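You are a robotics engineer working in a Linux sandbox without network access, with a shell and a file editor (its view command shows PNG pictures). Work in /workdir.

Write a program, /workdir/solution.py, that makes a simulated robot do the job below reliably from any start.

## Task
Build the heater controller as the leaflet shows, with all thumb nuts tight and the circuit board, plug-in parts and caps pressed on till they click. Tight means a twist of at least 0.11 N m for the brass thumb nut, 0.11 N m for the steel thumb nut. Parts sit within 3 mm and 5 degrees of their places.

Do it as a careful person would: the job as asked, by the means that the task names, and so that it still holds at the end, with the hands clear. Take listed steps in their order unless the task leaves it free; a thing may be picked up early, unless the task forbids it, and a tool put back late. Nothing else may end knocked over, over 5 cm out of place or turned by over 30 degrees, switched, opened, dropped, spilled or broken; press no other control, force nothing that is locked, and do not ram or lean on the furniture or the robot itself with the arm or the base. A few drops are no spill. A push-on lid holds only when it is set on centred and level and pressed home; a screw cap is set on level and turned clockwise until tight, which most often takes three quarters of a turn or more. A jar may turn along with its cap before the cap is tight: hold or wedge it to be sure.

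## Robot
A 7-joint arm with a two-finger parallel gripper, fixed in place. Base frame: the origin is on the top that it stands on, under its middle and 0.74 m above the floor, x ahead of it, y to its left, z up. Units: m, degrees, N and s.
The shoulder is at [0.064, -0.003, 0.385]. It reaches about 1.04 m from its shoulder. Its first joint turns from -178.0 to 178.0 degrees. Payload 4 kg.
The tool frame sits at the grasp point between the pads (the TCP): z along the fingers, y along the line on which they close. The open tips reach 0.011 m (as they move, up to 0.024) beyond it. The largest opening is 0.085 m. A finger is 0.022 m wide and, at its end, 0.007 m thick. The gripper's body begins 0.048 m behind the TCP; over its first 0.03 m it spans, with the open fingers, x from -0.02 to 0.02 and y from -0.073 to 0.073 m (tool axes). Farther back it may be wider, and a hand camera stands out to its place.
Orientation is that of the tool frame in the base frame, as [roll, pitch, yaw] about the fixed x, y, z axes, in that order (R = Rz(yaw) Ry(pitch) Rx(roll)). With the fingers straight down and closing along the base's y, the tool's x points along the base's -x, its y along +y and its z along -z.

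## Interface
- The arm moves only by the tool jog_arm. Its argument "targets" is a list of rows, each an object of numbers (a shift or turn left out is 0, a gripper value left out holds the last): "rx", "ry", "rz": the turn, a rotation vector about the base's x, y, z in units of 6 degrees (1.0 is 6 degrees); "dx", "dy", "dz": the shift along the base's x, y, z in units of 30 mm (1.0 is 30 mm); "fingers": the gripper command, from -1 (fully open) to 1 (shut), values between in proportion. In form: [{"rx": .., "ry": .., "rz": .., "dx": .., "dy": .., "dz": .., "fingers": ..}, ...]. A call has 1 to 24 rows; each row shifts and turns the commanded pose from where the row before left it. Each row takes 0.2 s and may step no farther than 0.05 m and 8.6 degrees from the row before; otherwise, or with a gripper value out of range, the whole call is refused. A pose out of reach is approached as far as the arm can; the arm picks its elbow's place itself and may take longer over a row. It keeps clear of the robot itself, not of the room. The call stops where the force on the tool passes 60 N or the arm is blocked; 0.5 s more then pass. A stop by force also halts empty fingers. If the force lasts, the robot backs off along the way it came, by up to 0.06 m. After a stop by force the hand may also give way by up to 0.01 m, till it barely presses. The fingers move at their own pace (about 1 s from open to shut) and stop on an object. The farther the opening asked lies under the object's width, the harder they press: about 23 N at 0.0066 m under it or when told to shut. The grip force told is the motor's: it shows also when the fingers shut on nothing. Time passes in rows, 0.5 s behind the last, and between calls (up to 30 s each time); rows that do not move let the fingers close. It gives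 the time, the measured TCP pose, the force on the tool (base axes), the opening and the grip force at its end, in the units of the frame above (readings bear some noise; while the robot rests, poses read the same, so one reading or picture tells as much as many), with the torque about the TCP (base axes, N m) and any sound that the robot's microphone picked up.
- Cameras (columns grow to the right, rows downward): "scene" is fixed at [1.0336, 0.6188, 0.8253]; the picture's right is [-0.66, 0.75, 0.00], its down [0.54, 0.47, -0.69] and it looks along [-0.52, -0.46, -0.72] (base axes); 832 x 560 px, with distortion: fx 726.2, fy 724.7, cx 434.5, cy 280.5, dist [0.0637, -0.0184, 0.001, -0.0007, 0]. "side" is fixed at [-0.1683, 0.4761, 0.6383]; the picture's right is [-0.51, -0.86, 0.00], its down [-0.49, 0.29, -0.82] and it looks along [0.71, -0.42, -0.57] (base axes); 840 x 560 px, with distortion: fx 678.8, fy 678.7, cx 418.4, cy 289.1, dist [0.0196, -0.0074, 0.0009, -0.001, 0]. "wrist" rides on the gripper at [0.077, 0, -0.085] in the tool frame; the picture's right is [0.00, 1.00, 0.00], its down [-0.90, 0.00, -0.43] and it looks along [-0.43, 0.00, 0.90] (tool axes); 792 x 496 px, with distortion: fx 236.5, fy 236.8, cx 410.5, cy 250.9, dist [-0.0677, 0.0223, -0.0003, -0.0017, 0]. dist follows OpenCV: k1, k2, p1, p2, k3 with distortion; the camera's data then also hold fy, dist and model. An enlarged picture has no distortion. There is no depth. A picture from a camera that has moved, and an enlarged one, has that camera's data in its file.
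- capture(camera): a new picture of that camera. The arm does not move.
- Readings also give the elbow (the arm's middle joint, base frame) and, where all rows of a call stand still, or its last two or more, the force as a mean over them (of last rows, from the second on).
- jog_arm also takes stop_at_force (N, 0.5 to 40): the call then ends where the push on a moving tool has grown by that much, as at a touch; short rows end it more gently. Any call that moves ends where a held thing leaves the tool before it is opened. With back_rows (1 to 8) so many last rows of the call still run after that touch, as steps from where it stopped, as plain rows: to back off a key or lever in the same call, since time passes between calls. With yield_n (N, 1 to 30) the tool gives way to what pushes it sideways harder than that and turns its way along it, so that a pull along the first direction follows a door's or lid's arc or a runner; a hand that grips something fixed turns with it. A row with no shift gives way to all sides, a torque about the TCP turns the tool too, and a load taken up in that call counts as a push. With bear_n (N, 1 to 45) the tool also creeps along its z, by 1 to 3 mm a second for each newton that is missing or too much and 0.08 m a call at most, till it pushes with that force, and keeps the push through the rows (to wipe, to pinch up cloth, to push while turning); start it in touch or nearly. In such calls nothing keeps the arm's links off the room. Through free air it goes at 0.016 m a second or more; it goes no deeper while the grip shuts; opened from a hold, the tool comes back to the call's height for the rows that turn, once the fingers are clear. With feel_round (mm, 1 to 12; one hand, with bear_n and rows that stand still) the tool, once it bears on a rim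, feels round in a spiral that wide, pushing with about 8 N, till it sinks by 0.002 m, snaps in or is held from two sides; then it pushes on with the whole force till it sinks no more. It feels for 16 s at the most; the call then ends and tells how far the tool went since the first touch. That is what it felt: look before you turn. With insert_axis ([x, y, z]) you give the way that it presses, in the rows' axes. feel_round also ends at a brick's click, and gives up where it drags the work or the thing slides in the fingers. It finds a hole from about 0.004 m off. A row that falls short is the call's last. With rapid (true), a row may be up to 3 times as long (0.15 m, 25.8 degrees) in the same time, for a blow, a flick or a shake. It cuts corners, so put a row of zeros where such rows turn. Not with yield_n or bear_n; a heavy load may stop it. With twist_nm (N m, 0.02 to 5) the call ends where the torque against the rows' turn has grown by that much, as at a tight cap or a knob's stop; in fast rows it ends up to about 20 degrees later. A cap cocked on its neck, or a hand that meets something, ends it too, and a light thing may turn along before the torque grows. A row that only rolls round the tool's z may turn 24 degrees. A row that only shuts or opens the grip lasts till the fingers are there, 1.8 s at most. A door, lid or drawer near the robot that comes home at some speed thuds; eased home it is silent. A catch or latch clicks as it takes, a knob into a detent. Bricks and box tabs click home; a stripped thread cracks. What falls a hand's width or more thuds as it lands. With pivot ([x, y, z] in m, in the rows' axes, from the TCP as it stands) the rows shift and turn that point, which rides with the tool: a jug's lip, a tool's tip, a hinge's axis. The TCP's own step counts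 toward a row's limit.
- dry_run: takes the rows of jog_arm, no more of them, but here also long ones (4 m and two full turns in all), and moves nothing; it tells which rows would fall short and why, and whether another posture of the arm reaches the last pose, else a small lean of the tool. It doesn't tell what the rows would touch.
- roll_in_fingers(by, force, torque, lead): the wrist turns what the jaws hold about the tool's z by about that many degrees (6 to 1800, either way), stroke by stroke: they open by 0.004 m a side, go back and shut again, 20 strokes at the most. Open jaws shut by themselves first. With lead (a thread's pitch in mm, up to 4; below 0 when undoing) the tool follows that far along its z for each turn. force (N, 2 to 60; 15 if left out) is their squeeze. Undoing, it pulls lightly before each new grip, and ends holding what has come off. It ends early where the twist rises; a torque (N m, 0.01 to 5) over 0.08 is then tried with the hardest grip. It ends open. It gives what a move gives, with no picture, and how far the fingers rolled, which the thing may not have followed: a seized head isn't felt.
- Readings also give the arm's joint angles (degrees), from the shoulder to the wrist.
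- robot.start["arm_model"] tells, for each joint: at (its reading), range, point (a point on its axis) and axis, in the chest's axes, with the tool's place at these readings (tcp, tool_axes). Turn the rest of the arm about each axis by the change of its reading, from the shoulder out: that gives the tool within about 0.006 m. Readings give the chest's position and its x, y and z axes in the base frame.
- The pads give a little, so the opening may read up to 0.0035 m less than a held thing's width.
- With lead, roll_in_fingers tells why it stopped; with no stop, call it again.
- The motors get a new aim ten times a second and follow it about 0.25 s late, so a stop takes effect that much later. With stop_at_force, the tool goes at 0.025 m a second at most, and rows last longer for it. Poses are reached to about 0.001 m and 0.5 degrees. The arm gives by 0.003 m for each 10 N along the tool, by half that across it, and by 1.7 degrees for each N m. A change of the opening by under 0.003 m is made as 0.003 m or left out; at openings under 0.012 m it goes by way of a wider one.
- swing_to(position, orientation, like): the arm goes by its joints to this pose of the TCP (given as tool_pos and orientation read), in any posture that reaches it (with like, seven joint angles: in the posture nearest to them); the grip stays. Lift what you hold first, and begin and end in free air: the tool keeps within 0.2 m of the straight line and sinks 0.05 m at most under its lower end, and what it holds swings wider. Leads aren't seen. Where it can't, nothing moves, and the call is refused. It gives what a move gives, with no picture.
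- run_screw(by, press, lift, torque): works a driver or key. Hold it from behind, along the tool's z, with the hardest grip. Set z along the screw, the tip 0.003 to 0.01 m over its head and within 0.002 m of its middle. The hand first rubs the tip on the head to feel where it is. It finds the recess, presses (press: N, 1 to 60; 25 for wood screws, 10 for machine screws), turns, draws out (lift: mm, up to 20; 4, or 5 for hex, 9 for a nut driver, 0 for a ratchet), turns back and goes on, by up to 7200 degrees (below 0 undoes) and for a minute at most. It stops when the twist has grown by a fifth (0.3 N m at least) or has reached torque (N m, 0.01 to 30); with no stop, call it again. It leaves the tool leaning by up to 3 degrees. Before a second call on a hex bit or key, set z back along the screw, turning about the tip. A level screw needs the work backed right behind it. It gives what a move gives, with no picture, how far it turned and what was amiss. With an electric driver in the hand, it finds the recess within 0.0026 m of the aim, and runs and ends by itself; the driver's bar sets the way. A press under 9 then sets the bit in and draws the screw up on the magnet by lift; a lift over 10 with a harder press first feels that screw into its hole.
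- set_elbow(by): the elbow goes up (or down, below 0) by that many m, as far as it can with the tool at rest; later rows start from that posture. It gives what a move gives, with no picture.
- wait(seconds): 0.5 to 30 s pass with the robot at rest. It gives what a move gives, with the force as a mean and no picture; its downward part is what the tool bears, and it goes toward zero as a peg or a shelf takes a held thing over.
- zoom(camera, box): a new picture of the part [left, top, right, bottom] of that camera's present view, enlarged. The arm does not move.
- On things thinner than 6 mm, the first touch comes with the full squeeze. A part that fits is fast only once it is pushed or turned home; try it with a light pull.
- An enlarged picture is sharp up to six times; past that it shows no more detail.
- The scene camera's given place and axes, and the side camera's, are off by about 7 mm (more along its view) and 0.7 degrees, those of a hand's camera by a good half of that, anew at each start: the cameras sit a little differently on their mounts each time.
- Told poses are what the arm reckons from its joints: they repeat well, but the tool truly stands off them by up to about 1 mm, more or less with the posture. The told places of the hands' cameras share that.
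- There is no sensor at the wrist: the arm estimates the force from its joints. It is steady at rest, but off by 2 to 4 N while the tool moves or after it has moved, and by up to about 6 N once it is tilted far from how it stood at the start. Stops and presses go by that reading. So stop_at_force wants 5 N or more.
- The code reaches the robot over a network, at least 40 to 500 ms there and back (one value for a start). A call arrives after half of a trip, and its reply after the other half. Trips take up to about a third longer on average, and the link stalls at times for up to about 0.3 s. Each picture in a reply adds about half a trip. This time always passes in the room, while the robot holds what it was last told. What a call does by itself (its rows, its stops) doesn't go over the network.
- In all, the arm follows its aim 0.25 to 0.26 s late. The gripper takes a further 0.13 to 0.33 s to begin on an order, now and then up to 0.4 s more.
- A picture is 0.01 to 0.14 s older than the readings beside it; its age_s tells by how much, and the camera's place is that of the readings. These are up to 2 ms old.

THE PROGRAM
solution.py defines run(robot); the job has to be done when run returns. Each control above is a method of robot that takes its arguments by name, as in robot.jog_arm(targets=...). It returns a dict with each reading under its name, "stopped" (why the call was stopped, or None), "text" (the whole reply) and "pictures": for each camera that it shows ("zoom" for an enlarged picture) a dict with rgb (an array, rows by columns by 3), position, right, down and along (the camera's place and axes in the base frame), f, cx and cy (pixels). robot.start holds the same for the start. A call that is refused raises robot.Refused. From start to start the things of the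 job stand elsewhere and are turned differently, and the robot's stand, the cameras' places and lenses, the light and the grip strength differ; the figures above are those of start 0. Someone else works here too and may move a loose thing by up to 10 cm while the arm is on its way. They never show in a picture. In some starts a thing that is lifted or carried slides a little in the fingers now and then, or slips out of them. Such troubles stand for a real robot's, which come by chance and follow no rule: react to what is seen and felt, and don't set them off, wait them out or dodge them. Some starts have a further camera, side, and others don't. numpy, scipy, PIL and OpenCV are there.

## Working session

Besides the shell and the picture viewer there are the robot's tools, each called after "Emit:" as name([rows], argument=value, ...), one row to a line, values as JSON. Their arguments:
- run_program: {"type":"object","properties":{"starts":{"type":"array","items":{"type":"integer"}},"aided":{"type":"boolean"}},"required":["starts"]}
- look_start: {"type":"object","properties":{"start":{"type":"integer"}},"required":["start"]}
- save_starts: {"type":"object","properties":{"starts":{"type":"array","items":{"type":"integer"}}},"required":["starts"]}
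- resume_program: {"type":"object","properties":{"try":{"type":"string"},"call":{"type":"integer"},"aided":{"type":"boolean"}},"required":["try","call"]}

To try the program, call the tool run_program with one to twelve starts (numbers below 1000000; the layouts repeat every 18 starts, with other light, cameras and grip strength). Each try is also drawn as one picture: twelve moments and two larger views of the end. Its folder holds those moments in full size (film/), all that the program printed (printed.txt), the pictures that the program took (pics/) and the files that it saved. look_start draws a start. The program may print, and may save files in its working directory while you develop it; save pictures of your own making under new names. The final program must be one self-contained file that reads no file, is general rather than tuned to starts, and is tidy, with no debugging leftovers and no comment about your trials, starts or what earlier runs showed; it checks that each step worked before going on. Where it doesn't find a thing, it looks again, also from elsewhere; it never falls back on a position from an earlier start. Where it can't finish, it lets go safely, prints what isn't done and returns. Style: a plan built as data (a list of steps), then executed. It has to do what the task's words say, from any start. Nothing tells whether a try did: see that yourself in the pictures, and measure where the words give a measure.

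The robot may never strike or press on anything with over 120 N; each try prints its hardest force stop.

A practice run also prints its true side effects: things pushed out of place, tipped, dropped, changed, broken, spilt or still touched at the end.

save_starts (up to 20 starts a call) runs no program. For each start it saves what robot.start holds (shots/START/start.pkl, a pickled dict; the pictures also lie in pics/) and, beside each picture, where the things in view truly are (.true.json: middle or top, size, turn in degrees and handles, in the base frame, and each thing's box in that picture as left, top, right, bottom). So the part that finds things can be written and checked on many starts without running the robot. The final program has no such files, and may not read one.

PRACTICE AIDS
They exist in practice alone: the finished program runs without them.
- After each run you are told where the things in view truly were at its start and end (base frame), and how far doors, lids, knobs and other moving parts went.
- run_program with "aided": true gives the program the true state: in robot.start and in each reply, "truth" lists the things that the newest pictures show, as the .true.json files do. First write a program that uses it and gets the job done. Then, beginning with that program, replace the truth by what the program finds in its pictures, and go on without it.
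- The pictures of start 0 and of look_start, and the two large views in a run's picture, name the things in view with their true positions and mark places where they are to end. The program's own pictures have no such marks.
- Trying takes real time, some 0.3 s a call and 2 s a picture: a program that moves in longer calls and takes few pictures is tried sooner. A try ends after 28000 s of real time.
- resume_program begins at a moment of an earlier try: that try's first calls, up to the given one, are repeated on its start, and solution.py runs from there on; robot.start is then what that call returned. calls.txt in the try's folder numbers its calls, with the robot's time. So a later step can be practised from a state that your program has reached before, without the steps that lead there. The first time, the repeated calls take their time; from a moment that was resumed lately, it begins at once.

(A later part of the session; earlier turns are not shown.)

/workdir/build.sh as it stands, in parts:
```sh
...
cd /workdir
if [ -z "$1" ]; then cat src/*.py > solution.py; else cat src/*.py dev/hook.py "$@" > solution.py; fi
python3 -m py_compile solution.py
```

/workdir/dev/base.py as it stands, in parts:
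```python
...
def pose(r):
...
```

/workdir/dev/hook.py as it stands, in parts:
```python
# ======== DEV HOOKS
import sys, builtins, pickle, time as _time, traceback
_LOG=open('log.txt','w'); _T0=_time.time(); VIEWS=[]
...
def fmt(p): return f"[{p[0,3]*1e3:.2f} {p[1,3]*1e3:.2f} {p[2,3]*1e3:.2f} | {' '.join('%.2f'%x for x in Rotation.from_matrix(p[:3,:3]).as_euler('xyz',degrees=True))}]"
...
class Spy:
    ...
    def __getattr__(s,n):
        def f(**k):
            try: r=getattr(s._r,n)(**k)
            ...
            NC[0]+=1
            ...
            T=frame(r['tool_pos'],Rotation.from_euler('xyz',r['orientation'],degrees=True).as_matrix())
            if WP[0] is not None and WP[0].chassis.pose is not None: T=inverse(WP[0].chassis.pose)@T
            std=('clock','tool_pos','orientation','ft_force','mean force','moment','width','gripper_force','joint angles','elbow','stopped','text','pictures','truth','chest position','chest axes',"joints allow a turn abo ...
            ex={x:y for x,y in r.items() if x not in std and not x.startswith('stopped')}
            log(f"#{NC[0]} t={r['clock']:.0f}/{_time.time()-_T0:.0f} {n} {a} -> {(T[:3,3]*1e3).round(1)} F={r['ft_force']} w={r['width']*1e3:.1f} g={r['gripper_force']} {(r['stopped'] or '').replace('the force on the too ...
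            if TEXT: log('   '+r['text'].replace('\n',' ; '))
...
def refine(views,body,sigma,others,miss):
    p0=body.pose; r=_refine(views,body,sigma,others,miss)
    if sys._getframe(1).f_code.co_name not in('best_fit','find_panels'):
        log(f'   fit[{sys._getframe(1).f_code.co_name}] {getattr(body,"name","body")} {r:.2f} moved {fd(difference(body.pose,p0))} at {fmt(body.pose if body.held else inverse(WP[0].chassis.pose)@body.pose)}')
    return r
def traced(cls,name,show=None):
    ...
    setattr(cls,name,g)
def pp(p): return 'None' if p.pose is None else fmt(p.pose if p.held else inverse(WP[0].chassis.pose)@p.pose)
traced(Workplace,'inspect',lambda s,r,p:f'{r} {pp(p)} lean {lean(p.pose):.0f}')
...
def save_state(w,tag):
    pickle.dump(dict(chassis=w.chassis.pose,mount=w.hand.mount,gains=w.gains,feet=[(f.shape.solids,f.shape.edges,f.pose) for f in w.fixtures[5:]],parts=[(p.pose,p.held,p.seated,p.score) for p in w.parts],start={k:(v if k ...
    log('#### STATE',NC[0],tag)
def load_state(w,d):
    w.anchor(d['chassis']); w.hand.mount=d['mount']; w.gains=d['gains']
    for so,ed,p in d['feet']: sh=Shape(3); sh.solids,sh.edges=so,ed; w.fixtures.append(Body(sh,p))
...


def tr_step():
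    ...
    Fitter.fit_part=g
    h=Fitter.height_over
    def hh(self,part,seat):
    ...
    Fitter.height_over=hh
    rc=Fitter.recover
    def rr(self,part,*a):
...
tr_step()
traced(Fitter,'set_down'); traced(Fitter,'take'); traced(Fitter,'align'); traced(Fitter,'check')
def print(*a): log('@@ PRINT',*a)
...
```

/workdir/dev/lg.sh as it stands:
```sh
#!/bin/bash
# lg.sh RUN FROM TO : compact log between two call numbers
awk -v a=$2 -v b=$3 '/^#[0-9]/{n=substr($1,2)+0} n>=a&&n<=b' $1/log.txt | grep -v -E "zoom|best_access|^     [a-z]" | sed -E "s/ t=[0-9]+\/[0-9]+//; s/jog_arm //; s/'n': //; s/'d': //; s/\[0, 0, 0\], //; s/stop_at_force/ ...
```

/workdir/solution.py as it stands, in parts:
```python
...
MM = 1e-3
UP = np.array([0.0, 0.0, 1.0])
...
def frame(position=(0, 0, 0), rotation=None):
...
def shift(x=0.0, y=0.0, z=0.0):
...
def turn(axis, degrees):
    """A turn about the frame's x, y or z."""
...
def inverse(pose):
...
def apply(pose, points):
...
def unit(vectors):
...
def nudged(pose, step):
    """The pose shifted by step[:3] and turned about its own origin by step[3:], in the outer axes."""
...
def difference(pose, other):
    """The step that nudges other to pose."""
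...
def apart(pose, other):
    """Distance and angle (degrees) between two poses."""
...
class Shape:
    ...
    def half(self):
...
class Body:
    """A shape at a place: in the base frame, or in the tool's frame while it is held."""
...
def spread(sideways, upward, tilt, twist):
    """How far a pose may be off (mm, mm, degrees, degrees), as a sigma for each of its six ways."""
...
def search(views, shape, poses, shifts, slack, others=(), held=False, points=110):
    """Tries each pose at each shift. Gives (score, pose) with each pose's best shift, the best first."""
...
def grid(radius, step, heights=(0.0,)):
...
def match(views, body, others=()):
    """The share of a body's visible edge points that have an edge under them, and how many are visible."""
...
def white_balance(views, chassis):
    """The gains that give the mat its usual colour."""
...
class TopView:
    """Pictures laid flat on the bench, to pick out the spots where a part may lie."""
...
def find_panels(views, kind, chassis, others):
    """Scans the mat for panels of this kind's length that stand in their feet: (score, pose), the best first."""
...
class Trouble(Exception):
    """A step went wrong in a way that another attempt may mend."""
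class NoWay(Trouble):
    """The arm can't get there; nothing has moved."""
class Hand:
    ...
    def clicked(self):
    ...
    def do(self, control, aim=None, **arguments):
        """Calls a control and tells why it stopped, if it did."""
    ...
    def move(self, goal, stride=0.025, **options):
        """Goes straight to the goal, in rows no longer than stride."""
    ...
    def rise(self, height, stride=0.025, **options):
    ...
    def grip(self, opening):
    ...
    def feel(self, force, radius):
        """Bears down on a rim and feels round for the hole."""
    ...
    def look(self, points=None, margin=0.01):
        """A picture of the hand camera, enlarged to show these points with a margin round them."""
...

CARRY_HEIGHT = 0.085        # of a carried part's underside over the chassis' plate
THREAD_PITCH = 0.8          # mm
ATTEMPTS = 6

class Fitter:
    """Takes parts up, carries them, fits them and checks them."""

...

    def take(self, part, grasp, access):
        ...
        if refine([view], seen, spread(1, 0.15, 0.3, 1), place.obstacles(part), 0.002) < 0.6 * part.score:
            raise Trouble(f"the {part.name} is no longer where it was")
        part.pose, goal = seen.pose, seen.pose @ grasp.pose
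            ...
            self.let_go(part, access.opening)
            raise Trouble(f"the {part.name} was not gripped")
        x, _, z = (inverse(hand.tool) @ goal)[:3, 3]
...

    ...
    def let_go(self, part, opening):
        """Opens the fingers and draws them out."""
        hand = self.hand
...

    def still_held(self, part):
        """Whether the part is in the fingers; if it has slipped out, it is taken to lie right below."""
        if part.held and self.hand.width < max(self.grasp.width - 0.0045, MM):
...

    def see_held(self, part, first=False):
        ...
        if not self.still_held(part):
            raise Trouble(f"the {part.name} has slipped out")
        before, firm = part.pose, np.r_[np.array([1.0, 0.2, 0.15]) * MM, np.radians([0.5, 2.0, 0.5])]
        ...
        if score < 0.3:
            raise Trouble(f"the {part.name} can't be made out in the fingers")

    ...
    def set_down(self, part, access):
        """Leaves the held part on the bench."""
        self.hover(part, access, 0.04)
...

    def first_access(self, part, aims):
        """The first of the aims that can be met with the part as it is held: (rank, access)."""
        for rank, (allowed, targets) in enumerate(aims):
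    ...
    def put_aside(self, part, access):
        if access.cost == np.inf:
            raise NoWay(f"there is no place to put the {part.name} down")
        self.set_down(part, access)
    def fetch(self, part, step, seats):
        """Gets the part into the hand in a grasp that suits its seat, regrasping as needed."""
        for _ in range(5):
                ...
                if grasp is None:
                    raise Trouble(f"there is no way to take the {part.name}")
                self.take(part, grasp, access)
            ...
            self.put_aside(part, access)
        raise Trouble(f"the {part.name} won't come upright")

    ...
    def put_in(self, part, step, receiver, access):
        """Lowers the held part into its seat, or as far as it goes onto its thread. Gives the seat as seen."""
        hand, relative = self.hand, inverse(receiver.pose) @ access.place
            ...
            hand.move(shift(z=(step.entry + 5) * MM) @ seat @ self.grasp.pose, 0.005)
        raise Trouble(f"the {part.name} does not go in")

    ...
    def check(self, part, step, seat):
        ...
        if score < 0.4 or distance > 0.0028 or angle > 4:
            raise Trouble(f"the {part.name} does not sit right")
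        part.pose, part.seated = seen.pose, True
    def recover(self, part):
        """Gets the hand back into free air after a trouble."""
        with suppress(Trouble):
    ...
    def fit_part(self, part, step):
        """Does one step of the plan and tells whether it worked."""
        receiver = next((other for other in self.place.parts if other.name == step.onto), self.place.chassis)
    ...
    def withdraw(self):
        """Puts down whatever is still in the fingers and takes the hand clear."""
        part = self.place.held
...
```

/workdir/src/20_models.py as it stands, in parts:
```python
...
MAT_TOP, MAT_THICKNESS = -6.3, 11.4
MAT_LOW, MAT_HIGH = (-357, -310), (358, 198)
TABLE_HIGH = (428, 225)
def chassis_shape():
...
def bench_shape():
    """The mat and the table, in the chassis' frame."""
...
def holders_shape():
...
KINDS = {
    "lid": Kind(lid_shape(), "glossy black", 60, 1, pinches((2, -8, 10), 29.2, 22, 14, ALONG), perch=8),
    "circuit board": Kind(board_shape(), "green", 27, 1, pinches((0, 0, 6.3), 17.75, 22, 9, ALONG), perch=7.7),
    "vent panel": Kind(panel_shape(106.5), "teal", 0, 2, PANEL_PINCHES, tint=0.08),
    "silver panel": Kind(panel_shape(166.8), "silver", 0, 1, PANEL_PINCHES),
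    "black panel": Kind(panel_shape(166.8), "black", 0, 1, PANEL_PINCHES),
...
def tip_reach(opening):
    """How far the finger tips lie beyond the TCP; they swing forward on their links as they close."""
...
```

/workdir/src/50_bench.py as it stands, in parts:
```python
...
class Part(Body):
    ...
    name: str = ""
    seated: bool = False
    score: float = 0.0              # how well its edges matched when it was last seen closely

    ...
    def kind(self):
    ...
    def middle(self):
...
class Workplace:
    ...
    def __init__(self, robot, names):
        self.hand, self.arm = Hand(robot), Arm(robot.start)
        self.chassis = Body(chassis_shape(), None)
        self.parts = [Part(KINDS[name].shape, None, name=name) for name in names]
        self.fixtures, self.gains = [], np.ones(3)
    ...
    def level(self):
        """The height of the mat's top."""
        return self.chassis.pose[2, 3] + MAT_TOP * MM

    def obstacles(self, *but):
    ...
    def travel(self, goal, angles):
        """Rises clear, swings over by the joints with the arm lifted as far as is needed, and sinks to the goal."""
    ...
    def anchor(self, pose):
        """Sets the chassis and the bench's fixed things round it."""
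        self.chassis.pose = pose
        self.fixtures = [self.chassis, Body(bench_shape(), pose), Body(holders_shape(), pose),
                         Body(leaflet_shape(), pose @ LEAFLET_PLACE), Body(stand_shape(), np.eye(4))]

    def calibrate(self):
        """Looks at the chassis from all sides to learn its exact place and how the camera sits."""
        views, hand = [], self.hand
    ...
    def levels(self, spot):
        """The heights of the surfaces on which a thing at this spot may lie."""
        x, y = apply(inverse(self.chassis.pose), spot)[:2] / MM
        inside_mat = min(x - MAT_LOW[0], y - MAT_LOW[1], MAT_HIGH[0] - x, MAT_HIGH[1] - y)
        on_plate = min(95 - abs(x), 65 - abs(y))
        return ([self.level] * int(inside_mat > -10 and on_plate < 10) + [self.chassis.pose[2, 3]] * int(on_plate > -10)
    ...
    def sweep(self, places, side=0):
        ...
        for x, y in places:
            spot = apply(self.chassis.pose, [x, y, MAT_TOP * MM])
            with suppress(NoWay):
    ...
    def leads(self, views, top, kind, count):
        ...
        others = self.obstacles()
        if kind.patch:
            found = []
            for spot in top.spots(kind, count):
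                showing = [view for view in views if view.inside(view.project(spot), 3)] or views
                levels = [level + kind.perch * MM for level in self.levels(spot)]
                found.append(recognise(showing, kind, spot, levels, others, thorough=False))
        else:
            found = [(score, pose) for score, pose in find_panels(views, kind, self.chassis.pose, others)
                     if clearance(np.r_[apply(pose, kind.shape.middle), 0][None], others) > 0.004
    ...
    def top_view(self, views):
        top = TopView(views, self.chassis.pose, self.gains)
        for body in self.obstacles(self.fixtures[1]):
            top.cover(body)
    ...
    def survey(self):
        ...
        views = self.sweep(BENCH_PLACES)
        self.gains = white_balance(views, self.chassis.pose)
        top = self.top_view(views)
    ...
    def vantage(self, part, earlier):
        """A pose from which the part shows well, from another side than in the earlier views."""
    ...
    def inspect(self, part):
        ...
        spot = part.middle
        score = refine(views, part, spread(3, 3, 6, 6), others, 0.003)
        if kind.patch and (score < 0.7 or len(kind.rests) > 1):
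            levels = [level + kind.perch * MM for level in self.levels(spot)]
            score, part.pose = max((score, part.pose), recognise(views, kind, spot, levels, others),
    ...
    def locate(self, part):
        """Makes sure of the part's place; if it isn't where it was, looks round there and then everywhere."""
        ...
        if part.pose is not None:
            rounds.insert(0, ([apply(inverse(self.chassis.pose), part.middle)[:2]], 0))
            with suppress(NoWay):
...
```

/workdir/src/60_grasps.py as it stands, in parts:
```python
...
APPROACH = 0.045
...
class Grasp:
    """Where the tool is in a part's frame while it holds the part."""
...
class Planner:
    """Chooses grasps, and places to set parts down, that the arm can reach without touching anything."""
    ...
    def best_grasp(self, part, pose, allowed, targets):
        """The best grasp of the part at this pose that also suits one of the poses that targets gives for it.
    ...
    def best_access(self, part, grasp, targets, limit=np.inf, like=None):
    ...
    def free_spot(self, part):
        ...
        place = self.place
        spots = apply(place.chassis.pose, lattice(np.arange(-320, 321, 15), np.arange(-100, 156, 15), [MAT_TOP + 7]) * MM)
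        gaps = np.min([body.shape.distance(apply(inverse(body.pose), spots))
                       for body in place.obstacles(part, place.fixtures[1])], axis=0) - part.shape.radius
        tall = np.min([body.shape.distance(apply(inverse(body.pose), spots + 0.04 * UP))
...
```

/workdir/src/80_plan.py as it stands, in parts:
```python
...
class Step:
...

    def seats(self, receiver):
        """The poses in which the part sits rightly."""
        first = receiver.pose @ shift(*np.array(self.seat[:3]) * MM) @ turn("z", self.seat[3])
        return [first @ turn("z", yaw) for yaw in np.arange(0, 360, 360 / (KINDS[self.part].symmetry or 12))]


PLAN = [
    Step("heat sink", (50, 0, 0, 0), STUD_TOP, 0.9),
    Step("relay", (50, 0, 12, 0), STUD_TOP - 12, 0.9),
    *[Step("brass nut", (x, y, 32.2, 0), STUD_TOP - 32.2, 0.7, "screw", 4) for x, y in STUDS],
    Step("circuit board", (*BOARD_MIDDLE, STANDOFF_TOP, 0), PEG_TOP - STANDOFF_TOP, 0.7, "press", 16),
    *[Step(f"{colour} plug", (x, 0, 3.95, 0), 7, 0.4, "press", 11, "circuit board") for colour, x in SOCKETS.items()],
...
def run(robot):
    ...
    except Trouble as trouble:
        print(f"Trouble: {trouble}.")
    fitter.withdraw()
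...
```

View /tmp/o.png

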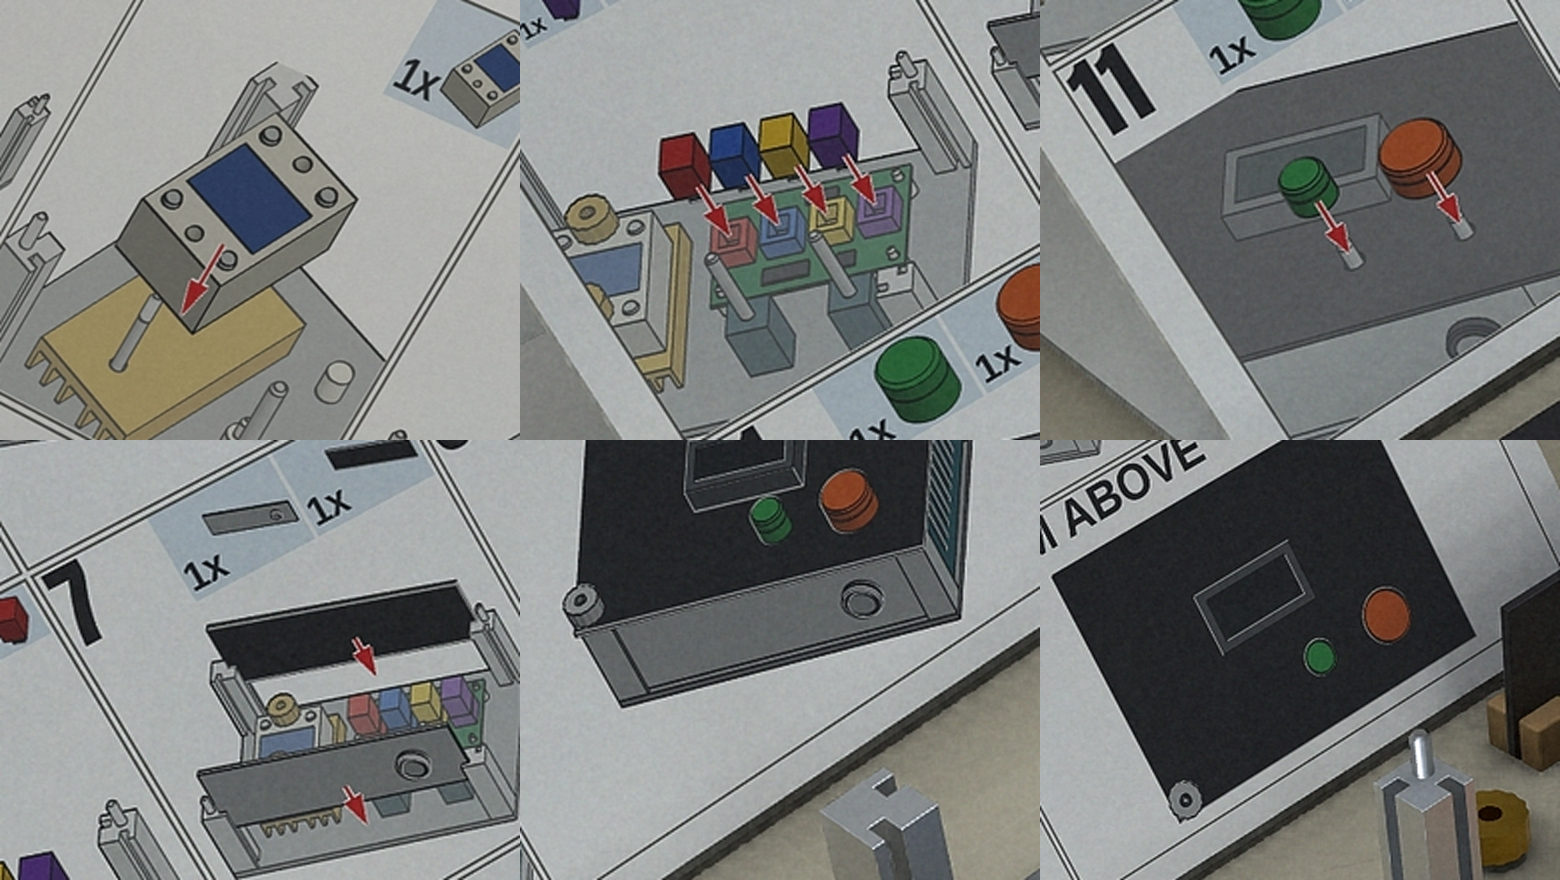

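```bash
cd /workdir; python3 - <<'E'
s=open('src/50_bench.py').read()
def rep(a,b,n=1):
    global s
    assert s.count(a)>=1,(a,s.count(a))
    assert n is None or s.count(a)==n,(a,s.count(a))
    s=s.replace(a,b)
rep('''        self.chassis = Body(chassis_shape(), None)
''','''        self.chassis, self.bench = Body(chassis_shape(), None), Body(bench_shape(), None)
''')
rep("return self.chassis.pose[2, 3] + MAT_TOP * MM","return self.bench.pose[2, 3] + MAT_TOP * MM")
rep('''        self.chassis.pose = pose
        self.fixtures = [self.chassis, Body(bench_shape(), pose), Body(holders_shape(), pose),
''','''        self.chassis.pose = self.bench.pose = pose
        self.fixtures = [self.chassis, self.bench, Body(holders_shape(), pose),
''')
rep('''    def calibrate(self):
''','''    def follow_chassis(self, views):
        """Notes where the chassis, which stands loose, now is with all that sits on it."""
        seen, others = Body(self.chassis.shape, self.chassis.pose), self.obstacles(self.chassis) + [self.held] * bool(self.held)
        sigma = spread(0.7, 0.1, 0.02, 0.15)
        refine(views, seen, sigma, others, 0.001)
        score, count = match(views, seen, others)
        if score < 0.4 and count > 80:
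            views, others = [self.hand.look()], [self.held] * bool(self.held)
            turned = [self.chassis.pose @ turn("z", yaw) for yaw in np.arange(-30, 31, 1.5)]
            seen.pose = search(views, seen.shape, turned, grid(0.11, 0.002), 0.003, points=200)[0][1]
            score = refine(views, seen, sigma * (5, 5, 1, 1, 1, 10), others, 0.003)
        if score >= 0.4:
            change = seen.pose @ inverse(self.chassis.pose)
            for body in [self.chassis] + [part for part in self.parts if part.seated]:
                body.pose = change @ body.pose

    def calibrate(self):
''')
rep("x, y = apply(inverse(self.chassis.pose), spot)[:2] / MM\n        inside_mat","x, y = apply(inverse(self.bench.pose), spot)[:2] / MM\n        inside_mat")
rep("on_plate = min(95 - abs(x), 65 - abs(y))","on_plate = np.min((95, 65) - np.abs(apply(inverse(self.chassis.pose), spot)[:2]) / MM)")
rep("spot = apply(self.chassis.pose, [x, y, MAT_TOP * MM])","spot = apply(self.bench.pose, [x, y, MAT_TOP * MM])")
rep("find_panels(views, kind, self.chassis.pose, others)","find_panels(views, kind, self.bench.pose, others)")
rep("TopView(views, self.chassis.pose, self.gains)","TopView(views, self.bench.pose, self.gains)")
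rep("self.obstacles(self.fixtures[1])","self.obstacles(self.bench)")
rep("white_balance(views, self.chassis.pose)","white_balance(views, self.bench.pose)")
rep("[apply(inverse(self.chassis.pose), part.middle)[:2]]","[apply(inverse(self.bench.pose), part.middle)[:2]]")
rep('''        score = refine(views, part, spread(3, 3, 6, 6), others, 0.003)
        if kind.patch and (score < 0.7 or len(kind.rests) > 1):
''','''        if kind.patch:
            score = refine(views, part, spread(3, 3, 6, 6), others, 0.003)
        else:
            leaning = [part.pose @ turn("x", angle) for angle in np.arange(-6, 6.1, 0.5)]
            part.pose = search(views, part.shape, leaning, grid(0.003, 0.0005), 0.0005, others)[0][1]
            score = refine(views, part, spread(1, 0.4, 1, 1), others, 0.001)
        if kind.patch and (score < 0.7 or len(kind.rests) > 1):
''')
rep('''    seated: bool = False
''','''    started: bool = False           # it stands on its stud or in its socket, but isn't fast yet
    seated: bool = False
''')
open('src/50_bench.py','w').write(s)
s=open('src/60_grasps.py').read()
rep("place.fixtures[1]","place.bench",None)
rep("spots = apply(place.chassis.pose,","spots = apply(place.bench.pose,")
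open('src/60_grasps.py','w').write(s)
s=open('src/20_models.py').read()
rep("MAT_LOW, MAT_HIGH = (-357, -310), (358, 198)","MAT_LOW, MAT_HIGH = (-359, -312), (360, 200)")
open('src/20_models.py','w').write(s)
E
cat > src/70_skills.py <<'E'


# ------------------------------------------------------------------------------------ handling parts

CARRY_HEIGHT = 0.085        # of a carried part's underside over the chassis' plate
THREAD_PITCH = 0.8          # mm
ATTEMPTS = 6


class Fitter:
    """Takes parts up, carries them, fits them and checks them."""

    def __init__(self, place):
        self.place, self.hand, self.planner = place, place.hand, Planner(place)
        self.grasp = self.origin = None     # how the last part was held, and where it was taken from

    def take(self, part, grasp, access):
        """Closes the fingers on a part that lies at rest."""
        place, hand = self.place, self.hand
        hand.grip(access.opening)
        place.travel(part.pose @ grasp.pose @ shift(z=-APPROACH), access.angles)
        view = hand.look(apply(part.pose, part.shape.corners), 0.008)
        seen = Body(part.shape, part.pose)
        if refine([view], seen, spread(1, 0.15, 0.3, 1), place.obstacles(part), 0.002) < 0.6 * part.score:
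            raise Trouble(f"the {part.name} is no longer where it was")
        part.pose, goal = seen.pose, seen.pose @ grasp.pose
        blocked = hand.move(goal @ shift(z=-0.022), 0.01) or hand.move(goal, 0.005, stop_at_force=12)
        if not blocked:
            hand.grip(0)
        if blocked or not max(grasp.width - 0.0045, MM) < hand.width < grasp.width + 0.003:
            self.let_go(part, access.opening)
            raise Trouble(f"the {part.name} was not gripped")
        x, _, z = (inverse(hand.tool) @ goal)[:3, 3]
        self.grasp, self.origin = replace(grasp), replace(access, place=part.pose)
        part.pose, part.held = shift(x, 0, z) @ inverse(grasp.pose), True

    def lift(self, part):
        """Raises the held part to where it can be carried, but never the chassis with it."""
        lowest = apply(self.hand.tool @ part.pose, part.shape.corners)[:, 2].min()
        height = max(self.place.bench.pose[2, 3] + CARRY_HEIGHT - lowest, 0.025)
        if self.hand.rise(height, 0.005, stop_at_force=9) and self.still_held(part):
            self.let_go(part, self.origin.opening)
            raise Trouble(f"the {part.name} is stuck")

    def let_go(self, part, opening):
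        """Opens the fingers and draws them out."""
        hand = self.hand
        if part.held:
            part.pose, part.held = hand.tool @ part.pose, False
        if apart(hand.aim, hand.tool)[0] > 0.002:
            hand.move(shift(z=hand.tool[2, 3] - hand.aim[2, 3] - MM) @ hand.aim, 0.004)
        hand.grip(opening)
        hand.move(hand.aim @ shift(z=-APPROACH), 0.012)

    def still_held(self, part):
        """Whether the part is in the fingers; if it has slipped out, it is taken to lie right below."""
        if part.held and self.hand.width < max(self.grasp.width - 0.0045, MM):
            part.pose, part.held = self.hand.tool @ part.pose, False
            part.pose = shift(z=self.place.level + part.shape.half.min() - part.middle[2]) @ part.pose
        return part.held

    def see_held(self, part, leeway=0.4 * MM):
        """Measures how the part sits in the fingers. If it is off by more than leeway, it has slid or swung."""
        if not self.still_held(part):
            raise Trouble(f"the {part.name} has slipped out")
        before, firm = part.pose, np.r_[np.array([1.0, 0.2, 0.15]) * MM, np.radians([0.5, 2.0, 0.5])]
        view = self.hand.look(apply(self.hand.tool @ part.pose, part.shape.corners), 0.012)
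        score = refine([view], part, firm, [], 0.002)
        pivot = shift(z=tip_reach(self.hand.width) - 0.007)
        swung = [pivot @ turn("y", angle) @ inverse(pivot) @ before for angle in np.r_[-40:-10:2, -10:10, 10:41:2]]
        slides = np.arange(-10, 16, 0.25)[:, None] * MM * unit(-self.hand.tool[2, :3] * (1, 0, 1))
        bodies = [Body(part.shape, pose, held=True) for _, pose in search([view], part.shape, swung, slides, 0.4 * MM, held=True)[:4]]
        scores = [refine([view], body, firm / 2, [], 0.001) for body in bodies]
        if max(scores) > score + (0.06 if apart(part.pose, before)[0] < leeway else -0.04):
            score, part.pose = max(scores), bodies[int(np.argmax(scores))].pose
        part.score, self.grasp.pose = max(score, 0.5), inverse(part.pose)
        if score < 0.3:
            raise Trouble(f"the {part.name} can't be made out in the fingers")

    def hover(self, access, grasp, height):
        """Brings the hand that high over where it holds a part in this grasp at this place."""
        goal = shift(z=height) @ access.place @ grasp.pose
        angles = self.place.arm.refine(goal, access.angles)
        if angles is None:
            raise NoWay("the arm can't get over the place")
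        self.place.travel(goal, angles)

    def set_down(self, part, access):
        """Leaves the held part on the bench."""
        if access.cost == np.inf:
            raise NoWay(f"there is no place to put the {part.name} down")
        self.hover(access, self.grasp, 0.04)
        self.see_held(part)
        goal = access.place @ self.grasp.pose
        self.hand.move(shift(z=0.008) @ goal, 0.012)
        self.hand.move(shift(z=-0.7 * MM) @ goal, 0.002, stop_at_force=6)
        self.let_go(part, access.opening)

    def first_access(self, part, aims):
        """The first of the aims that can be met with the part as it is held: (rank, access)."""
        for rank, (allowed, targets) in enumerate(aims):
            access = self.planner.best_access(part, self.grasp, targets(self.grasp) if allowed(self.grasp) < np.inf else ())
            if access.cost < np.inf:
                return rank, access
        return len(aims), self.origin

    def fetch(self, part, step, seats):
        """Gets the part into the hand in a grasp that suits its seat, regrasping as needed."""
        for _ in range(5):
            if not part.held:
                self.place.locate(part)
            aims = list(self.planner.aims(part, step, seats))
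            if not part.held:
                choices = (self.planner.best_grasp(part, part.pose, *aim)[1:] for aim in aims)
                grasp, access = next((choice for choice in choices if choice[0]), (None, None))
                if grasp is None:
                    raise Trouble(f"there is no way to take the {part.name}")
                self.take(part, grasp, access)
                self.lift(part)
                self.see_held(part, leeway=1.3 * MM)
            rank, access = self.first_access(part, aims)
            if rank == 0:
                return access
            self.set_down(part, access)
        raise Trouble(f"the {part.name} won't come upright")

    def align(self, part, step, receiver, access):
        """Brings the held part just over its seat, by pictures that show both, and notes the seat as seen."""
        place, hand = self.place, self.hand
        seen, relative = Body(receiver.shape, receiver.pose), step.nearest_seat(receiver, access.place)
        for count in range(5):
            self.see_held(part)
            around = apply(seen.pose @ relative, part.shape.corners)
            view = hand.look(np.vstack([around, around + step.entry * MM * UP]), 0.03)
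            if count == 0:
                place.follow_chassis([view])
                if apart(seen.pose, receiver.pose)[0] > 0.005:
                    raise Trouble("the chassis has been moved")
                seen.pose = receiver.pose
            refine([view], seen, spread(0.7, 0.15, 0.03, 0.1), [part] + place.obstacles(receiver), 0.001)
            access.place = seen.pose @ relative
            goal = shift(z=(step.entry + 2.5) * MM) @ access.place @ self.grasp.pose
            corners = apply(part.pose, part.shape.corners[:8])
            miss = apply(goal, corners) - apply(hand.tool, corners)
            if count == 4 or np.linalg.norm(miss[:, :2], axis=1).max() < step.play * MM and miss[:, 2].min() > -0.002:
                break
            if count == 0 and miss[:, 2].mean() < -0.006:
                hand.move(goal, 0.008)
            else:
                error = difference(goal, hand.tool)
                hand.move(nudged(hand.aim, error * (0.75 if np.abs(miss).max() < 0.0015 else 1)), 0.004)

    def put_in(self, part, step, receiver, access):
        """Lowers the held part into its seat, or as far as it goes onto its thread."""
        hand, rim = self.hand, (step.entry - 2.5) * MM

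        def height():
            return (hand.tool @ part.pose)[2, 3] - access.place[2, 3] if self.still_held(part) else 0.0

        self.hover(access, self.grasp, (step.entry + 22) * MM)
        for attempt in range(4):
            self.align(part, step, receiver, access)
            hand.heard = ""
            hand.rise(-height() - 0.003, 0.004, stop_at_force=7)
            if attempt and height() > rim:
                hand.feel(12, 2)
            if step.fastening == "press" and not hand.clicked and self.still_held(part):
                hand.rise(-height() - 0.013, 0.002, stop_at_force=22)
                if not hand.clicked:
                    self.see_held(part)
            elif step.fastening == "lay" and 0.0025 < height() < rim:
                hand.rise(-height() - 0.005, 0.004, stop_at_force=12)
            if not self.still_held(part):
                raise Trouble(f"the {part.name} has slipped out")
            if hand.clicked or height() < (rim / 2 if step.fastening == "lay" else rim):
                return
            hand.move(shift(z=(step.entry + 5) * MM) @ access.place @ self.grasp.pose, 0.005)
        raise Trouble(f"the {part.name} does not go in")

    def lay(self, part, access):
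        self.let_go(part, access.opening)
        return True

    def press(self, part, access):
        """Lets go and, if the part hasn't clicked yet, presses on it with the shut fingers. Tells if it clicked."""
        hand = self.hand
        if part.held:
            self.let_go(part, access.opening)
        if not hand.clicked:
            top = frame((0, 0, part.shape.corners[:, 2].max()), self.grasp.pose[:3, :3]) @ shift(z=-tip_reach(0))
            hand.grip(0)
            self.hover(access, Grasp(top, 0.0), 0.02)
            hand.rise(-0.04, 0.003, stop_at_force=38)
            hand.move(shift(z=APPROACH) @ access.place @ top, 0.012)
        return hand.clicked

    def screw(self, part, access):
        """Runs a nut down its stud and tightens it, then once more and harder. Tells if it got tight."""
        hand, stops = self.hand, 0
        if not part.held:
            self.take(part, self.grasp, access)
        for _ in range(7):
            stopped = hand.do("roll_in_fingers", by=900, force=15 + 10 * stops, torque=0.14 + 0.06 * stops, lead=THREAD_PITCH)
            stops = stops + 1 if "twist" in (stopped or "") else 0
            if stops == 2:
                break
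            hand.move(shift(z=MM) @ access.place @ self.grasp.pose, 0.002, stop_at_force=8)
        self.let_go(part, access.opening)
        return stops == 2

    def check(self, part, step, receiver, access):
        """Looks at the part from two sides and tells whether it sits in its seat."""
        place, relative = self.place, step.nearest_seat(receiver, access.place)
        part.pose, others = access.place, place.obstacles(part)
        views = [self.hand.look(apply(part.pose, part.shape.corners), 0.025)]
        with suppress(NoWay):
            place.travel(*place.vantage(part, views))
            views.append(self.hand.look(apply(part.pose, part.shape.corners), 0.025))
        place.follow_chassis(views)
        seat, shifts = receiver.pose @ relative, grid(0.0015, 0.0005, np.arange(-1.5, step.entry + 6, 0.5) * MM)
        part.pose = search(views, part.shape, [seat], shifts, 0.0005, others, points=200)[0][1]
        part.score = refine(views, part, spread(0.7, 1, 1, 1), others, 0.001)
        miss, angle = difference(part.pose, seat)[:3], apart(part.pose, seat)[1]
        part.started = step.fastening != "lay" and part.score > 0.45 and miss[2] < (step.entry - 1.5) * MM
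        return part.score > 0.45 and np.linalg.norm(miss) < 0.0026 and angle < 4

    def recover(self, part):
        """Gets the hand back into free air after a trouble."""
        with suppress(Trouble):
            if self.still_held(part):
                self.lift(part)
            else:
                self.hand.rise(0.03)

    def fit_part(self, part, step):
        """Does one step of the plan and tells whether it worked."""
        receiver = next((other for other in self.place.parts if other.name == step.onto), self.place.chassis)
        fasten, access = {"lay": self.lay, "press": self.press, "screw": self.screw}[step.fastening], None
        for _ in range(ATTEMPTS):
            try:
                if not part.started:
                    access = self.fetch(part, step, step.seats(receiver))
                    self.put_in(part, step, receiver, access)
                part.started = False
                fast = fasten(part, access)
                if not self.check(part, step, receiver, access):
                    raise Trouble(f"the {part.name} does not sit right")
                if not fast:
                    raise Trouble(f"the {part.name} is not fast yet")
                part.seated = True
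                return True
            except Trouble as trouble:
                print(f"Trouble: {trouble}.")
                self.recover(part)
        return False

    def withdraw(self):
        """Puts down whatever is still in the fingers and takes the hand clear."""
        part = self.place.held
        if part and self.still_held(part):
            with suppress(Trouble):
                self.set_down(part, self.first_access(part, list(self.planner.aims(part, None, []))[1:])[1])
        with suppress(Trouble):
            self.hand.rise(0.08)
E
python3 - <<'E'
s=open('src/80_plan.py').read()
a=s.index("    def seats(self"); b=s.index("PLAN = [")
s=s[:a]+'''    def seats(self, receiver):
        """The poses in which the part sits rightly."""
        first = receiver.pose @ shift(*np.array(self.seat[:3]) * MM) @ turn("z", self.seat[3])
        return [first @ turn("z", yaw) for yaw in np.arange(0, 360, 360 / (KINDS[self.part].symmetry or 12))]

    def nearest_seat(self, receiver, pose):
        """The seat that is turned most like this pose, in the receiver's frame."""
        return inverse(receiver.pose) @ min(self.seats(receiver), key=lambda seat: apart(seat, pose)[1])


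'''+s[b:]
open('src/80_plan.py','w').write(s)
s=open('dev/hook.py').read()
a=s.index("    h=Fitter.height_over"); b=s.index("    rc=Fitter.recover")
s=s[:a]+s[b:]
s=s.replace("import sys, builtins,","import warnings; warnings.simplefilter('ignore')\nimport sys, builtins,")
s=s.replace("traced(Fitter,'align'); traced(Fitter,'check')","traced(Fitter,'align',lambda s,r,p,st,rc,a:'seat '+fmt(inverse(WP[0].bench.pose)@a.place)+' tool_z_at_seat %.1f'%((inverse(WP[0].bench.pose)@a.place@s.grasp.pose)[2,3]*1e3)); traced(Fitter,'check',lambda s,r,p,*a:f'{r} {p.score:.2f} '+fmt(inverse(WP[0].chassis.pose)@p.pose)); traced(Fitter,'see_held',lambda s,r,p,*a:f'{p.score:.2f} '+fmt(p.pose))")
s=s.replace("not in('best_fit','find_panels')","not in('best_fit','find_panels','see_held','<listcomp>','check','align')")
s=s.replace("WP[0].chassis.pose is not None: T=inverse(WP[0].chassis.pose)@T","WP[0].bench.pose is not None: T=inverse(WP[0].bench.pose)@T")
s=s.replace("inverse(WP[0].chassis.pose)@body.pose","inverse(WP[0].bench.pose)@body.pose").replace("else inverse(WP[0].chassis.pose)@p.pose)","else inverse(WP[0].bench.pose)@p.pose)")
s=s.replace("{(T[:3,3]*1e3).round(1)}","[{' '.join('%.1f'%x for x in T[:3,3]*1e3)}]")
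s=s.replace("dict(chassis=w.chassis.pose,","dict(chassis=w.chassis.pose,bench=w.bench.pose,").replace("w.anchor(d['chassis']);","w.anchor(d.get('bench',d['chassis'])); w.chassis.pose=d['chassis'];")
open('dev/hook.py','w').write(s)
E
cat > dev/x_caps.py <<'E'
_R=run
def run(robot):
    global PLAN
    keep=[s for s in PLAN if 'cap' in s.part]; PLAN=keep+[s for s in PLAN if 'cap' not in s.part]
    f=Fitter.fit_part
    Fitter.fit_part=lambda self,part,step: (f(self,part,step) or True) if 'cap' in part.name else False
    _R(robot)
E
cat build.sh; sed -i 's/^ATTEMPTS = 6/ATTEMPTS = 6/' src/70_skills.py; echo "ATTEMPTS=2" >> dev/x_caps.py; ./build.sh dev/x_caps.py; python3 -m pyflakes solution.py 2>/dev/null | head; python3 -c "import solution"; rm -f log.txt
```

```text
#!/bin/sh
# usage: build.sh [dev script]   (no argument = final file)
cd /workdir
if [ -z "$1" ]; then cat src/*.py > solution.py; else cat src/*.py dev/hook.py "$@" > solution.py; fi
python3 -m py_compile solution.py
```

Emit:
run_program(starts=[0,1])

```text
start 0: the program ran to its end; ended at 304 s after 150 calls; force stops 0; side effects: none; picture: runs/012_start0/film.png
truly, at the start (base frame, m): gold heat sink middle [0.882, 0.109, 0.017], turned -100.0 degrees; white relay middle [0.759, 0.179, 0.021], turned 172.0 degrees; silver socket panel middle [0.287, -0.051, 0.036], turned -180.0 degrees; black mains panel middle [0.287, -0.109, 0.036], turned -180.0 degrees; teal vent panel middle [0.307, 0.056, 0.036], turned -180.0 degrees; teal vent panel middle [0.267, 0.003, 0.036], turned -180.0 degrees; black controller lid middle [0.76, -0.045, 0.027], turned -180.0 degrees; brass thumb nut middle [0.398, -0.087, 0.017], turned -86.0 degrees; brass thumb nut middle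 [0.281, 0.201, 0.006], turned 33.0 degrees; green circuit board middle [0.322, 0.13, 0.024], turned -180.0 degrees; red fuse middle [0.393, -0.044, 0.018], turned -136.0 degrees; blue timer module middle [0.756, 0.107, 0.018], turned -72.0 degrees; yellow capacitor middle [0.509, 0.099, 0.018], turned -100.0 degrees; purple sensor module middle [0.394, 0.127, 0.018], turned -38.0 degrees; steel thumb nut middle [0.427, 0.17, 0.017], turned 115.0 degrees; steel thumb nut middle [0.352, 0.183, 0.017], turned 116.0 degrees
truly, at the end (base frame, m): gold heat sink middle [0.882, 0.109, 0.017], turned -100.0 degrees; white relay middle [0.759, 0.179, 0.021], turned 172.0 degrees; silver socket panel middle [0.287, -0.051, 0.036], turned -180.0 degrees; black mains panel middle [0.287, -0.109, 0.036], turned -180.0 degrees; teal vent panel middle [0.307, 0.056, 0.036], turned -180.0 degrees; teal vent panel middle [0.267, 0.003, 0.036], turned -180.0 degrees; black controller lid middle [0.76, -0.045, 0.027], turned -180.0 degrees; brass thumb nut middle [0.398, -0.087, 0.017], turned -86.0 degrees; brass thumb nut middle [0.281, 0.201, 0.006], turned 33.0 degrees; green circuit board middle [0.322, 0.13, 0.024], turned -180.0 degrees; red fuse middle [0.393, -0.044, 0.018], turned -136.0 degrees; blue timer module middle [0.756, 0.107, 0.018], turned -72.0 degrees; yellow capacitor middle [0.509, 0.099, 0.018], turned -100.0 degrees; purple sensor module middle [0.394, 0.127, 0.018], turned -38.0 degrees; steel thumb nut middle [0.427, 0.17, 0.017], turned 115.0 degrees; steel thumb nut middle [0.352, 0.183, 0.017], turned 116.0 degrees
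seated 1 troubles 2

start 1: the program ran to its end; ended at 240 s after 99 calls; force stops 0; side effects: none; picture: runs/012_start1/film.png
truly, at the start (base frame, m): gold heat sink middle [0.883, 0.118, 0.017], turned 99.0 degrees; white relay middle [0.791, 0.113, 0.021], turned -40.0 degrees; silver socket panel middle [0.337, -0.101, 0.036], turned -180.0 degrees; black mains panel middle [0.337, -0.159, 0.036], turned -180.0 degrees; teal vent panel middle [0.357, 0.006, 0.036], turned -180.0 degrees; teal vent panel middle [0.317, -0.047, 0.036], turned -180.0 degrees; black controller lid middle [0.81, -0.095, 0.027], turned -180.0 degrees; brass thumb nut middle [0.333, 0.148, 0.008], turned -154.0 degrees; brass thumb nut middle [0.466, 0.08, 0.017], turned 163.0 degrees; green circuit board middle [0.372, 0.08, 0.024], turned -180.0 degrees; red fuse middle [0.691, 0.008, 0.018], turned 79.0 degrees; blue timer module middle [0.575, 0.125, 0.018], turned -16.0 degrees; yellow capacitor middle [0.732, 0.045, 0.018], turned -161.0 degrees; purple sensor module middle [0.598, 0.047, 0.018], turned 161.0 degrees; steel thumb nut middle [0.52, 0.046, 0.017], turned -178.0 degrees; steel thumb nut middle [0.265, 0.026, 0.017], turned 35.0 degrees
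truly, at the end (base frame, m): gold heat sink middle [0.883, 0.118, 0.017], turned 99.0 degrees; white relay middle [0.791, 0.113, 0.021], turned -40.0 degrees; silver socket panel middle [0.337, -0.101, 0.036], turned 180.0 degrees; black mains panel middle [0.337, -0.159, 0.036], turned 180.0 degrees; teal vent panel middle [0.357, 0.006, 0.036], turned 180.0 degrees; teal vent panel middle [0.317, -0.047, 0.036], turned 180.0 degrees; black controller lid middle [0.81, -0.095, 0.027], turned 180.0 degrees; brass thumb nut middle [0.333, 0.149, 0.008], turned -153.0 degrees; brass thumb nut middle [0.466, 0.08, 0.017], turned 163.0 degrees; green circuit board middle [0.372, 0.08, 0.024], turned 180.0 degrees; red fuse middle [0.691, 0.008, 0.018], turned 79.0 degrees; blue timer module middle [0.575, 0.125, 0.018], turned -16.0 degrees; yellow capacitor middle [0.732, 0.045, 0.018], turned -161.0 degrees; purple sensor module middle [0.598, 0.047, 0.018], turned 161.0 degrees; steel thumb nut middle [0.52, 0.046, 0.017], turned -178.0 degrees; steel thumb nut middle [0.265, 0.026, 0.017], turned 35.0 degrees
seated 2 troubles 0
```

```bash
cd /workdir; dev/lg.sh runs/012_start1 30 110 150 | grep -v -E "swing_to|fit\[follow" | head -90
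```

```text
#30 {1, w: 85.0} -> [-336.8 -48.1 240.2] F=[0.2, 0.0, -0.4] w=85.1
   fit[inspect] green cap 0.75 moved [0.37 -0.04 0.06 | 3.55 -1.45 3.73] at [-190.71 -73.05 -7.44 | -2.29 4.77 3.06]
== inspect green cap 9s True [-190.71 -73.05 -7.44 | -2.29 4.77 3.06] lean 5
== best_grasp green cap 4s cost 25.3 tilt 0 w 18.0 open 30.0 gcost 11.5 [0.00 -0.00 29.91 | 180.00 0.00 -90.00]
#35 {1, w: 30.0} -> [-198.9 -78.0 85.2] F=[-0.7, -0.5, -1.7] w=30.0
#36 {2, [0.0, 0.0, 20.0]} -> [-198.5 -78.0 106.0] F=[-0.4, -0.5, -1.8] w=30.0
#38 {4, [0.0, 0.0, -40.0]} -> [-184.3 -69.3 66.5] F=[-0.6, -1.7, 0.3] w=30.0
   fit[take] body 0.71 moved [-0.14 0.21 0.00 | -0.00 0.02 -0.01] at [-190.84 -72.84 -7.44 | -2.29 4.80 3.05]
#40 {3, [-1.96, -0.8, -22.9]} -> [-186.1 -70.2 43.3] F=[-1.7, -0.7, -0.6] w=30.0
#41 {saf: 12, 5, [-1.77, -0.96, -21.91]} -> [-188.3 -71.3 21.8] F=[-1.3, -0.9, 0.1] w=30.0
#42 {1, w: 0.0} -> [-188.5 -71.2 21.8] F=[-1.3, -0.9, 0.3] w=17.9
== take green cap 5s
#43 {saf: 9, 19, [0.0, 0.0, 93.67]} -> [-187.8 -71.7 115.6] F=[-1.1, -0.8, -2.1] w=17.9
== see_held green cap 1s 0.67 [0.53 -0.02 29.44 | 178.85 0.01 -90.01]
#46 {2, [0.0, 0.0, -20.0]} -> [-11.2 34.2 114.6] F=[-0.4, -0.4, 0.4] w=17.9
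== see_held green cap 1s 0.63 [0.84 -0.06 29.44 | 177.74 0.01 -90.01]
#49 {3, [-0.17, 0.15, -19.35]} -> [-11.5 34.5 95.4] F=[-0.2, -0.9, -0.9] w=17.9
== see_held green cap 1s 0.71 [-0.82 -0.07 30.20 | -175.01 0.06 -90.00]
#52 {2, [-3.28, -0.38, 0.94]} -> [-14.9 34.1 96.8] F=[-0.2, -0.7, -1.5] w=17.9
== see_held green cap 1s 0.64 [-0.79 -0.12 30.22 | -175.22 0.26 -89.97]
== align green cap 5s seat [-12.47 34.07 55.26 | 0.01 0.01 90.03] tool_z_at_seat 85.4
#55 {saf: 7, 4, [0.0, 0.0, -14.22]} -> [-14.5 33.4 89.7] F=[-0.9, -0.5, 1.5] w=17.9 stopped in row 4: TOUCH
#56 {saf: 22, 9, [0.0, 0.0, -17.24]} -> [-15.4 33.7 82.2] F=[-7.2, -1.2, 18.9] w=17.9  {heard: snap}
#57 {3, [0.0, 0.0, 8.74]} -> [-15.3 33.8 82.2] F=[-1.3, -0.5, 3.4] w=17.9
#58 {1, w: 30.0} -> [-15.2 34.0 81.2] F=[0.1, -0.4, 0.5] w=30.5
#59 {4, [-3.69, 0.01, 44.85]} -> [-18.3 33.7 126.2] F=[-0.4, 0.8, -1.4] w=30.5
== check green cap 3s True 0.66 [-12.03 33.99 52.78 | 1.49 0.66 90.44]
@@ DONE green cap [-12.16 34.18 53.11 | 1.49 0.65 90.35] 37s
#### STATE 62 begin orange cap
#63 {1, w: 85.0} -> [-18.0 25.8 148.2] F=[-0.8, -0.2, -1.1] w=85.1
   fit[inspect] orange cap 0.35 moved [-0.94 -3.79 4.48 | -16.10 -0.42 3.71] at [-81.93 204.63 -16.24 | -10.35 6.84 2.17]
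== inspect orange cap 5s True [-81.30 199.76 -9.93 | 18.89 -32.01 -129.99] lean 37
== best_grasp orange cap 1s cost 29.7 tilt 10 w 28.0 open 40.0 gcost 17.7 [3.52 2.03 32.04 | 180.00 10.00 30.00]
#68 {1, w: 40.0} -> [-105.5 231.5 69.2] F=[0.2, -0.9, 0.0] w=40.9
   fit[take] body 0.70 moved [0.39 0.13 -0.04 | -0.11 0.02 0.18] at [-80.92 199.89 -9.98 | 18.96 -32.11 -129.84]
#71 {3, [-1.15, -9.98, -20.65]} -> [-77.2 225.5 37.2] F=[0.3, 0.6, -0.2] w=40.9
#72 {saf: 12, 5, [-1.39, -9.81, -19.64]} -> [-78.9 215.7 17.6] F=[0.2, 0.1, -1.2] w=40.9
#73 {1, w: 0.0} -> [-79.0 215.9 17.9] F=[-0.3, 0.3, -0.7] w=28.0
== take orange cap 5s
#74 {saf: 9, 22, [0.0, 0.0, 106.28]} -> [-78.3 215.9 123.8] F=[-1.0, 0.2, -2.1] w=28.0
== see_held orange cap 1s 0.68 [-0.74 -0.15 34.47 | -177.08 5.27 30.15]
#77 {2, [0.0, 0.0, -20.0]} -> [-51.6 34.7 119.7] F=[-0.6, -0.6, 0.3] w=28.0
== see_held orange cap 1s 0.67 [-0.77 -0.30 34.50 | -176.79 5.42 30.14]
#80 {3, [0.23, 0.1, -19.59]} -> [-51.1 34.2 99.9] F=[1.1, 0.1, -0.7] w=28.0
== see_held orange cap 1s 0.68 [-0.78 -0.41 34.52 | -176.53 5.26 30.13]
#83 {1, [-0.85, -0.35, 0.45]} -> [-52.4 34.1 101.3] F=[0.3, 0.5, -0.8] w=28.0
== see_held orange cap 1s 0.66 [-0.79 -0.43 34.54 | -176.46 4.89 30.07]
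== align orange cap 5s seat [-56.32 34.19 55.24 | 0.01 0.02 -29.94] tool_z_at_seat 89.5
#86 {saf: 7, 4, [0.0, 0.0, -14.45]} -> [-51.7 33.9 95.0] F=[0.7, 0.0, 0.2] w=28.0 stopped in row 4: TOUCH
#87 {saf: 22, 10, [0.0, 0.0, -18.52]} -> [-50.4 34.0 93.2] F=[0.0, -0.4, 0.1] w=28.0 stopped in row 8: TOUCH
== see_held orange cap 1s 0.74 [-2.82 -0.44 34.38 | -179.52 -0.68 29.95]
#89 {1, w: 40.0} -> [-51.2 34.1 93.5] F=[0.7, -0.8, -0.1] w=40.3
#90 {4, [5.02, 0.24, 44.72]} -> [-47.4 34.3 138.7] F=[-0.5, -1.2, -1.1] w=40.3
#91 {1, w: 0.0} -> [-47.3 34.3 138.5] F=[-0.4, -1.1, -1.1] w=0.0
#93 {2, [0.0, 0.0, -20.0]} -> [-56.2 34.9 114.5] F=[-0.3, -0.2, -0.9] w=0.0
#94 {saf: 38, 14, [0.0, 0.0, -40.0]} -> [-55.3 35.0 93.4] F=[-0.9, -0.6, 3.6] w=0.0 stopped in row 14: TOUCH {heard: snap}
#95 {4, [-1.12, -0.56, 46.53]} -> [-57.5 34.7 139.5] F=[-0.7, -1.0, -1.0] w=0.0
== check orange cap 3s True 0.70 [-56.03 33.96 53.58 | -1.60 1.45 -29.62]
@@ DONE orange cap [-56.05 33.92 53.98 | -1.58 1.46 -29.75] 35s
#99 {4, [0.0, 0.0, 80.0]} -> [-63.6 24.7 232.4] F=[0.0, 0.6, -1.2] w=0.0
@@ PRINT Not done: heat sink, relay, brass nut, brass nut, circuit board, red plug, blue plug, yellow plug, purple plug, silver panel, black panel, ve
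```

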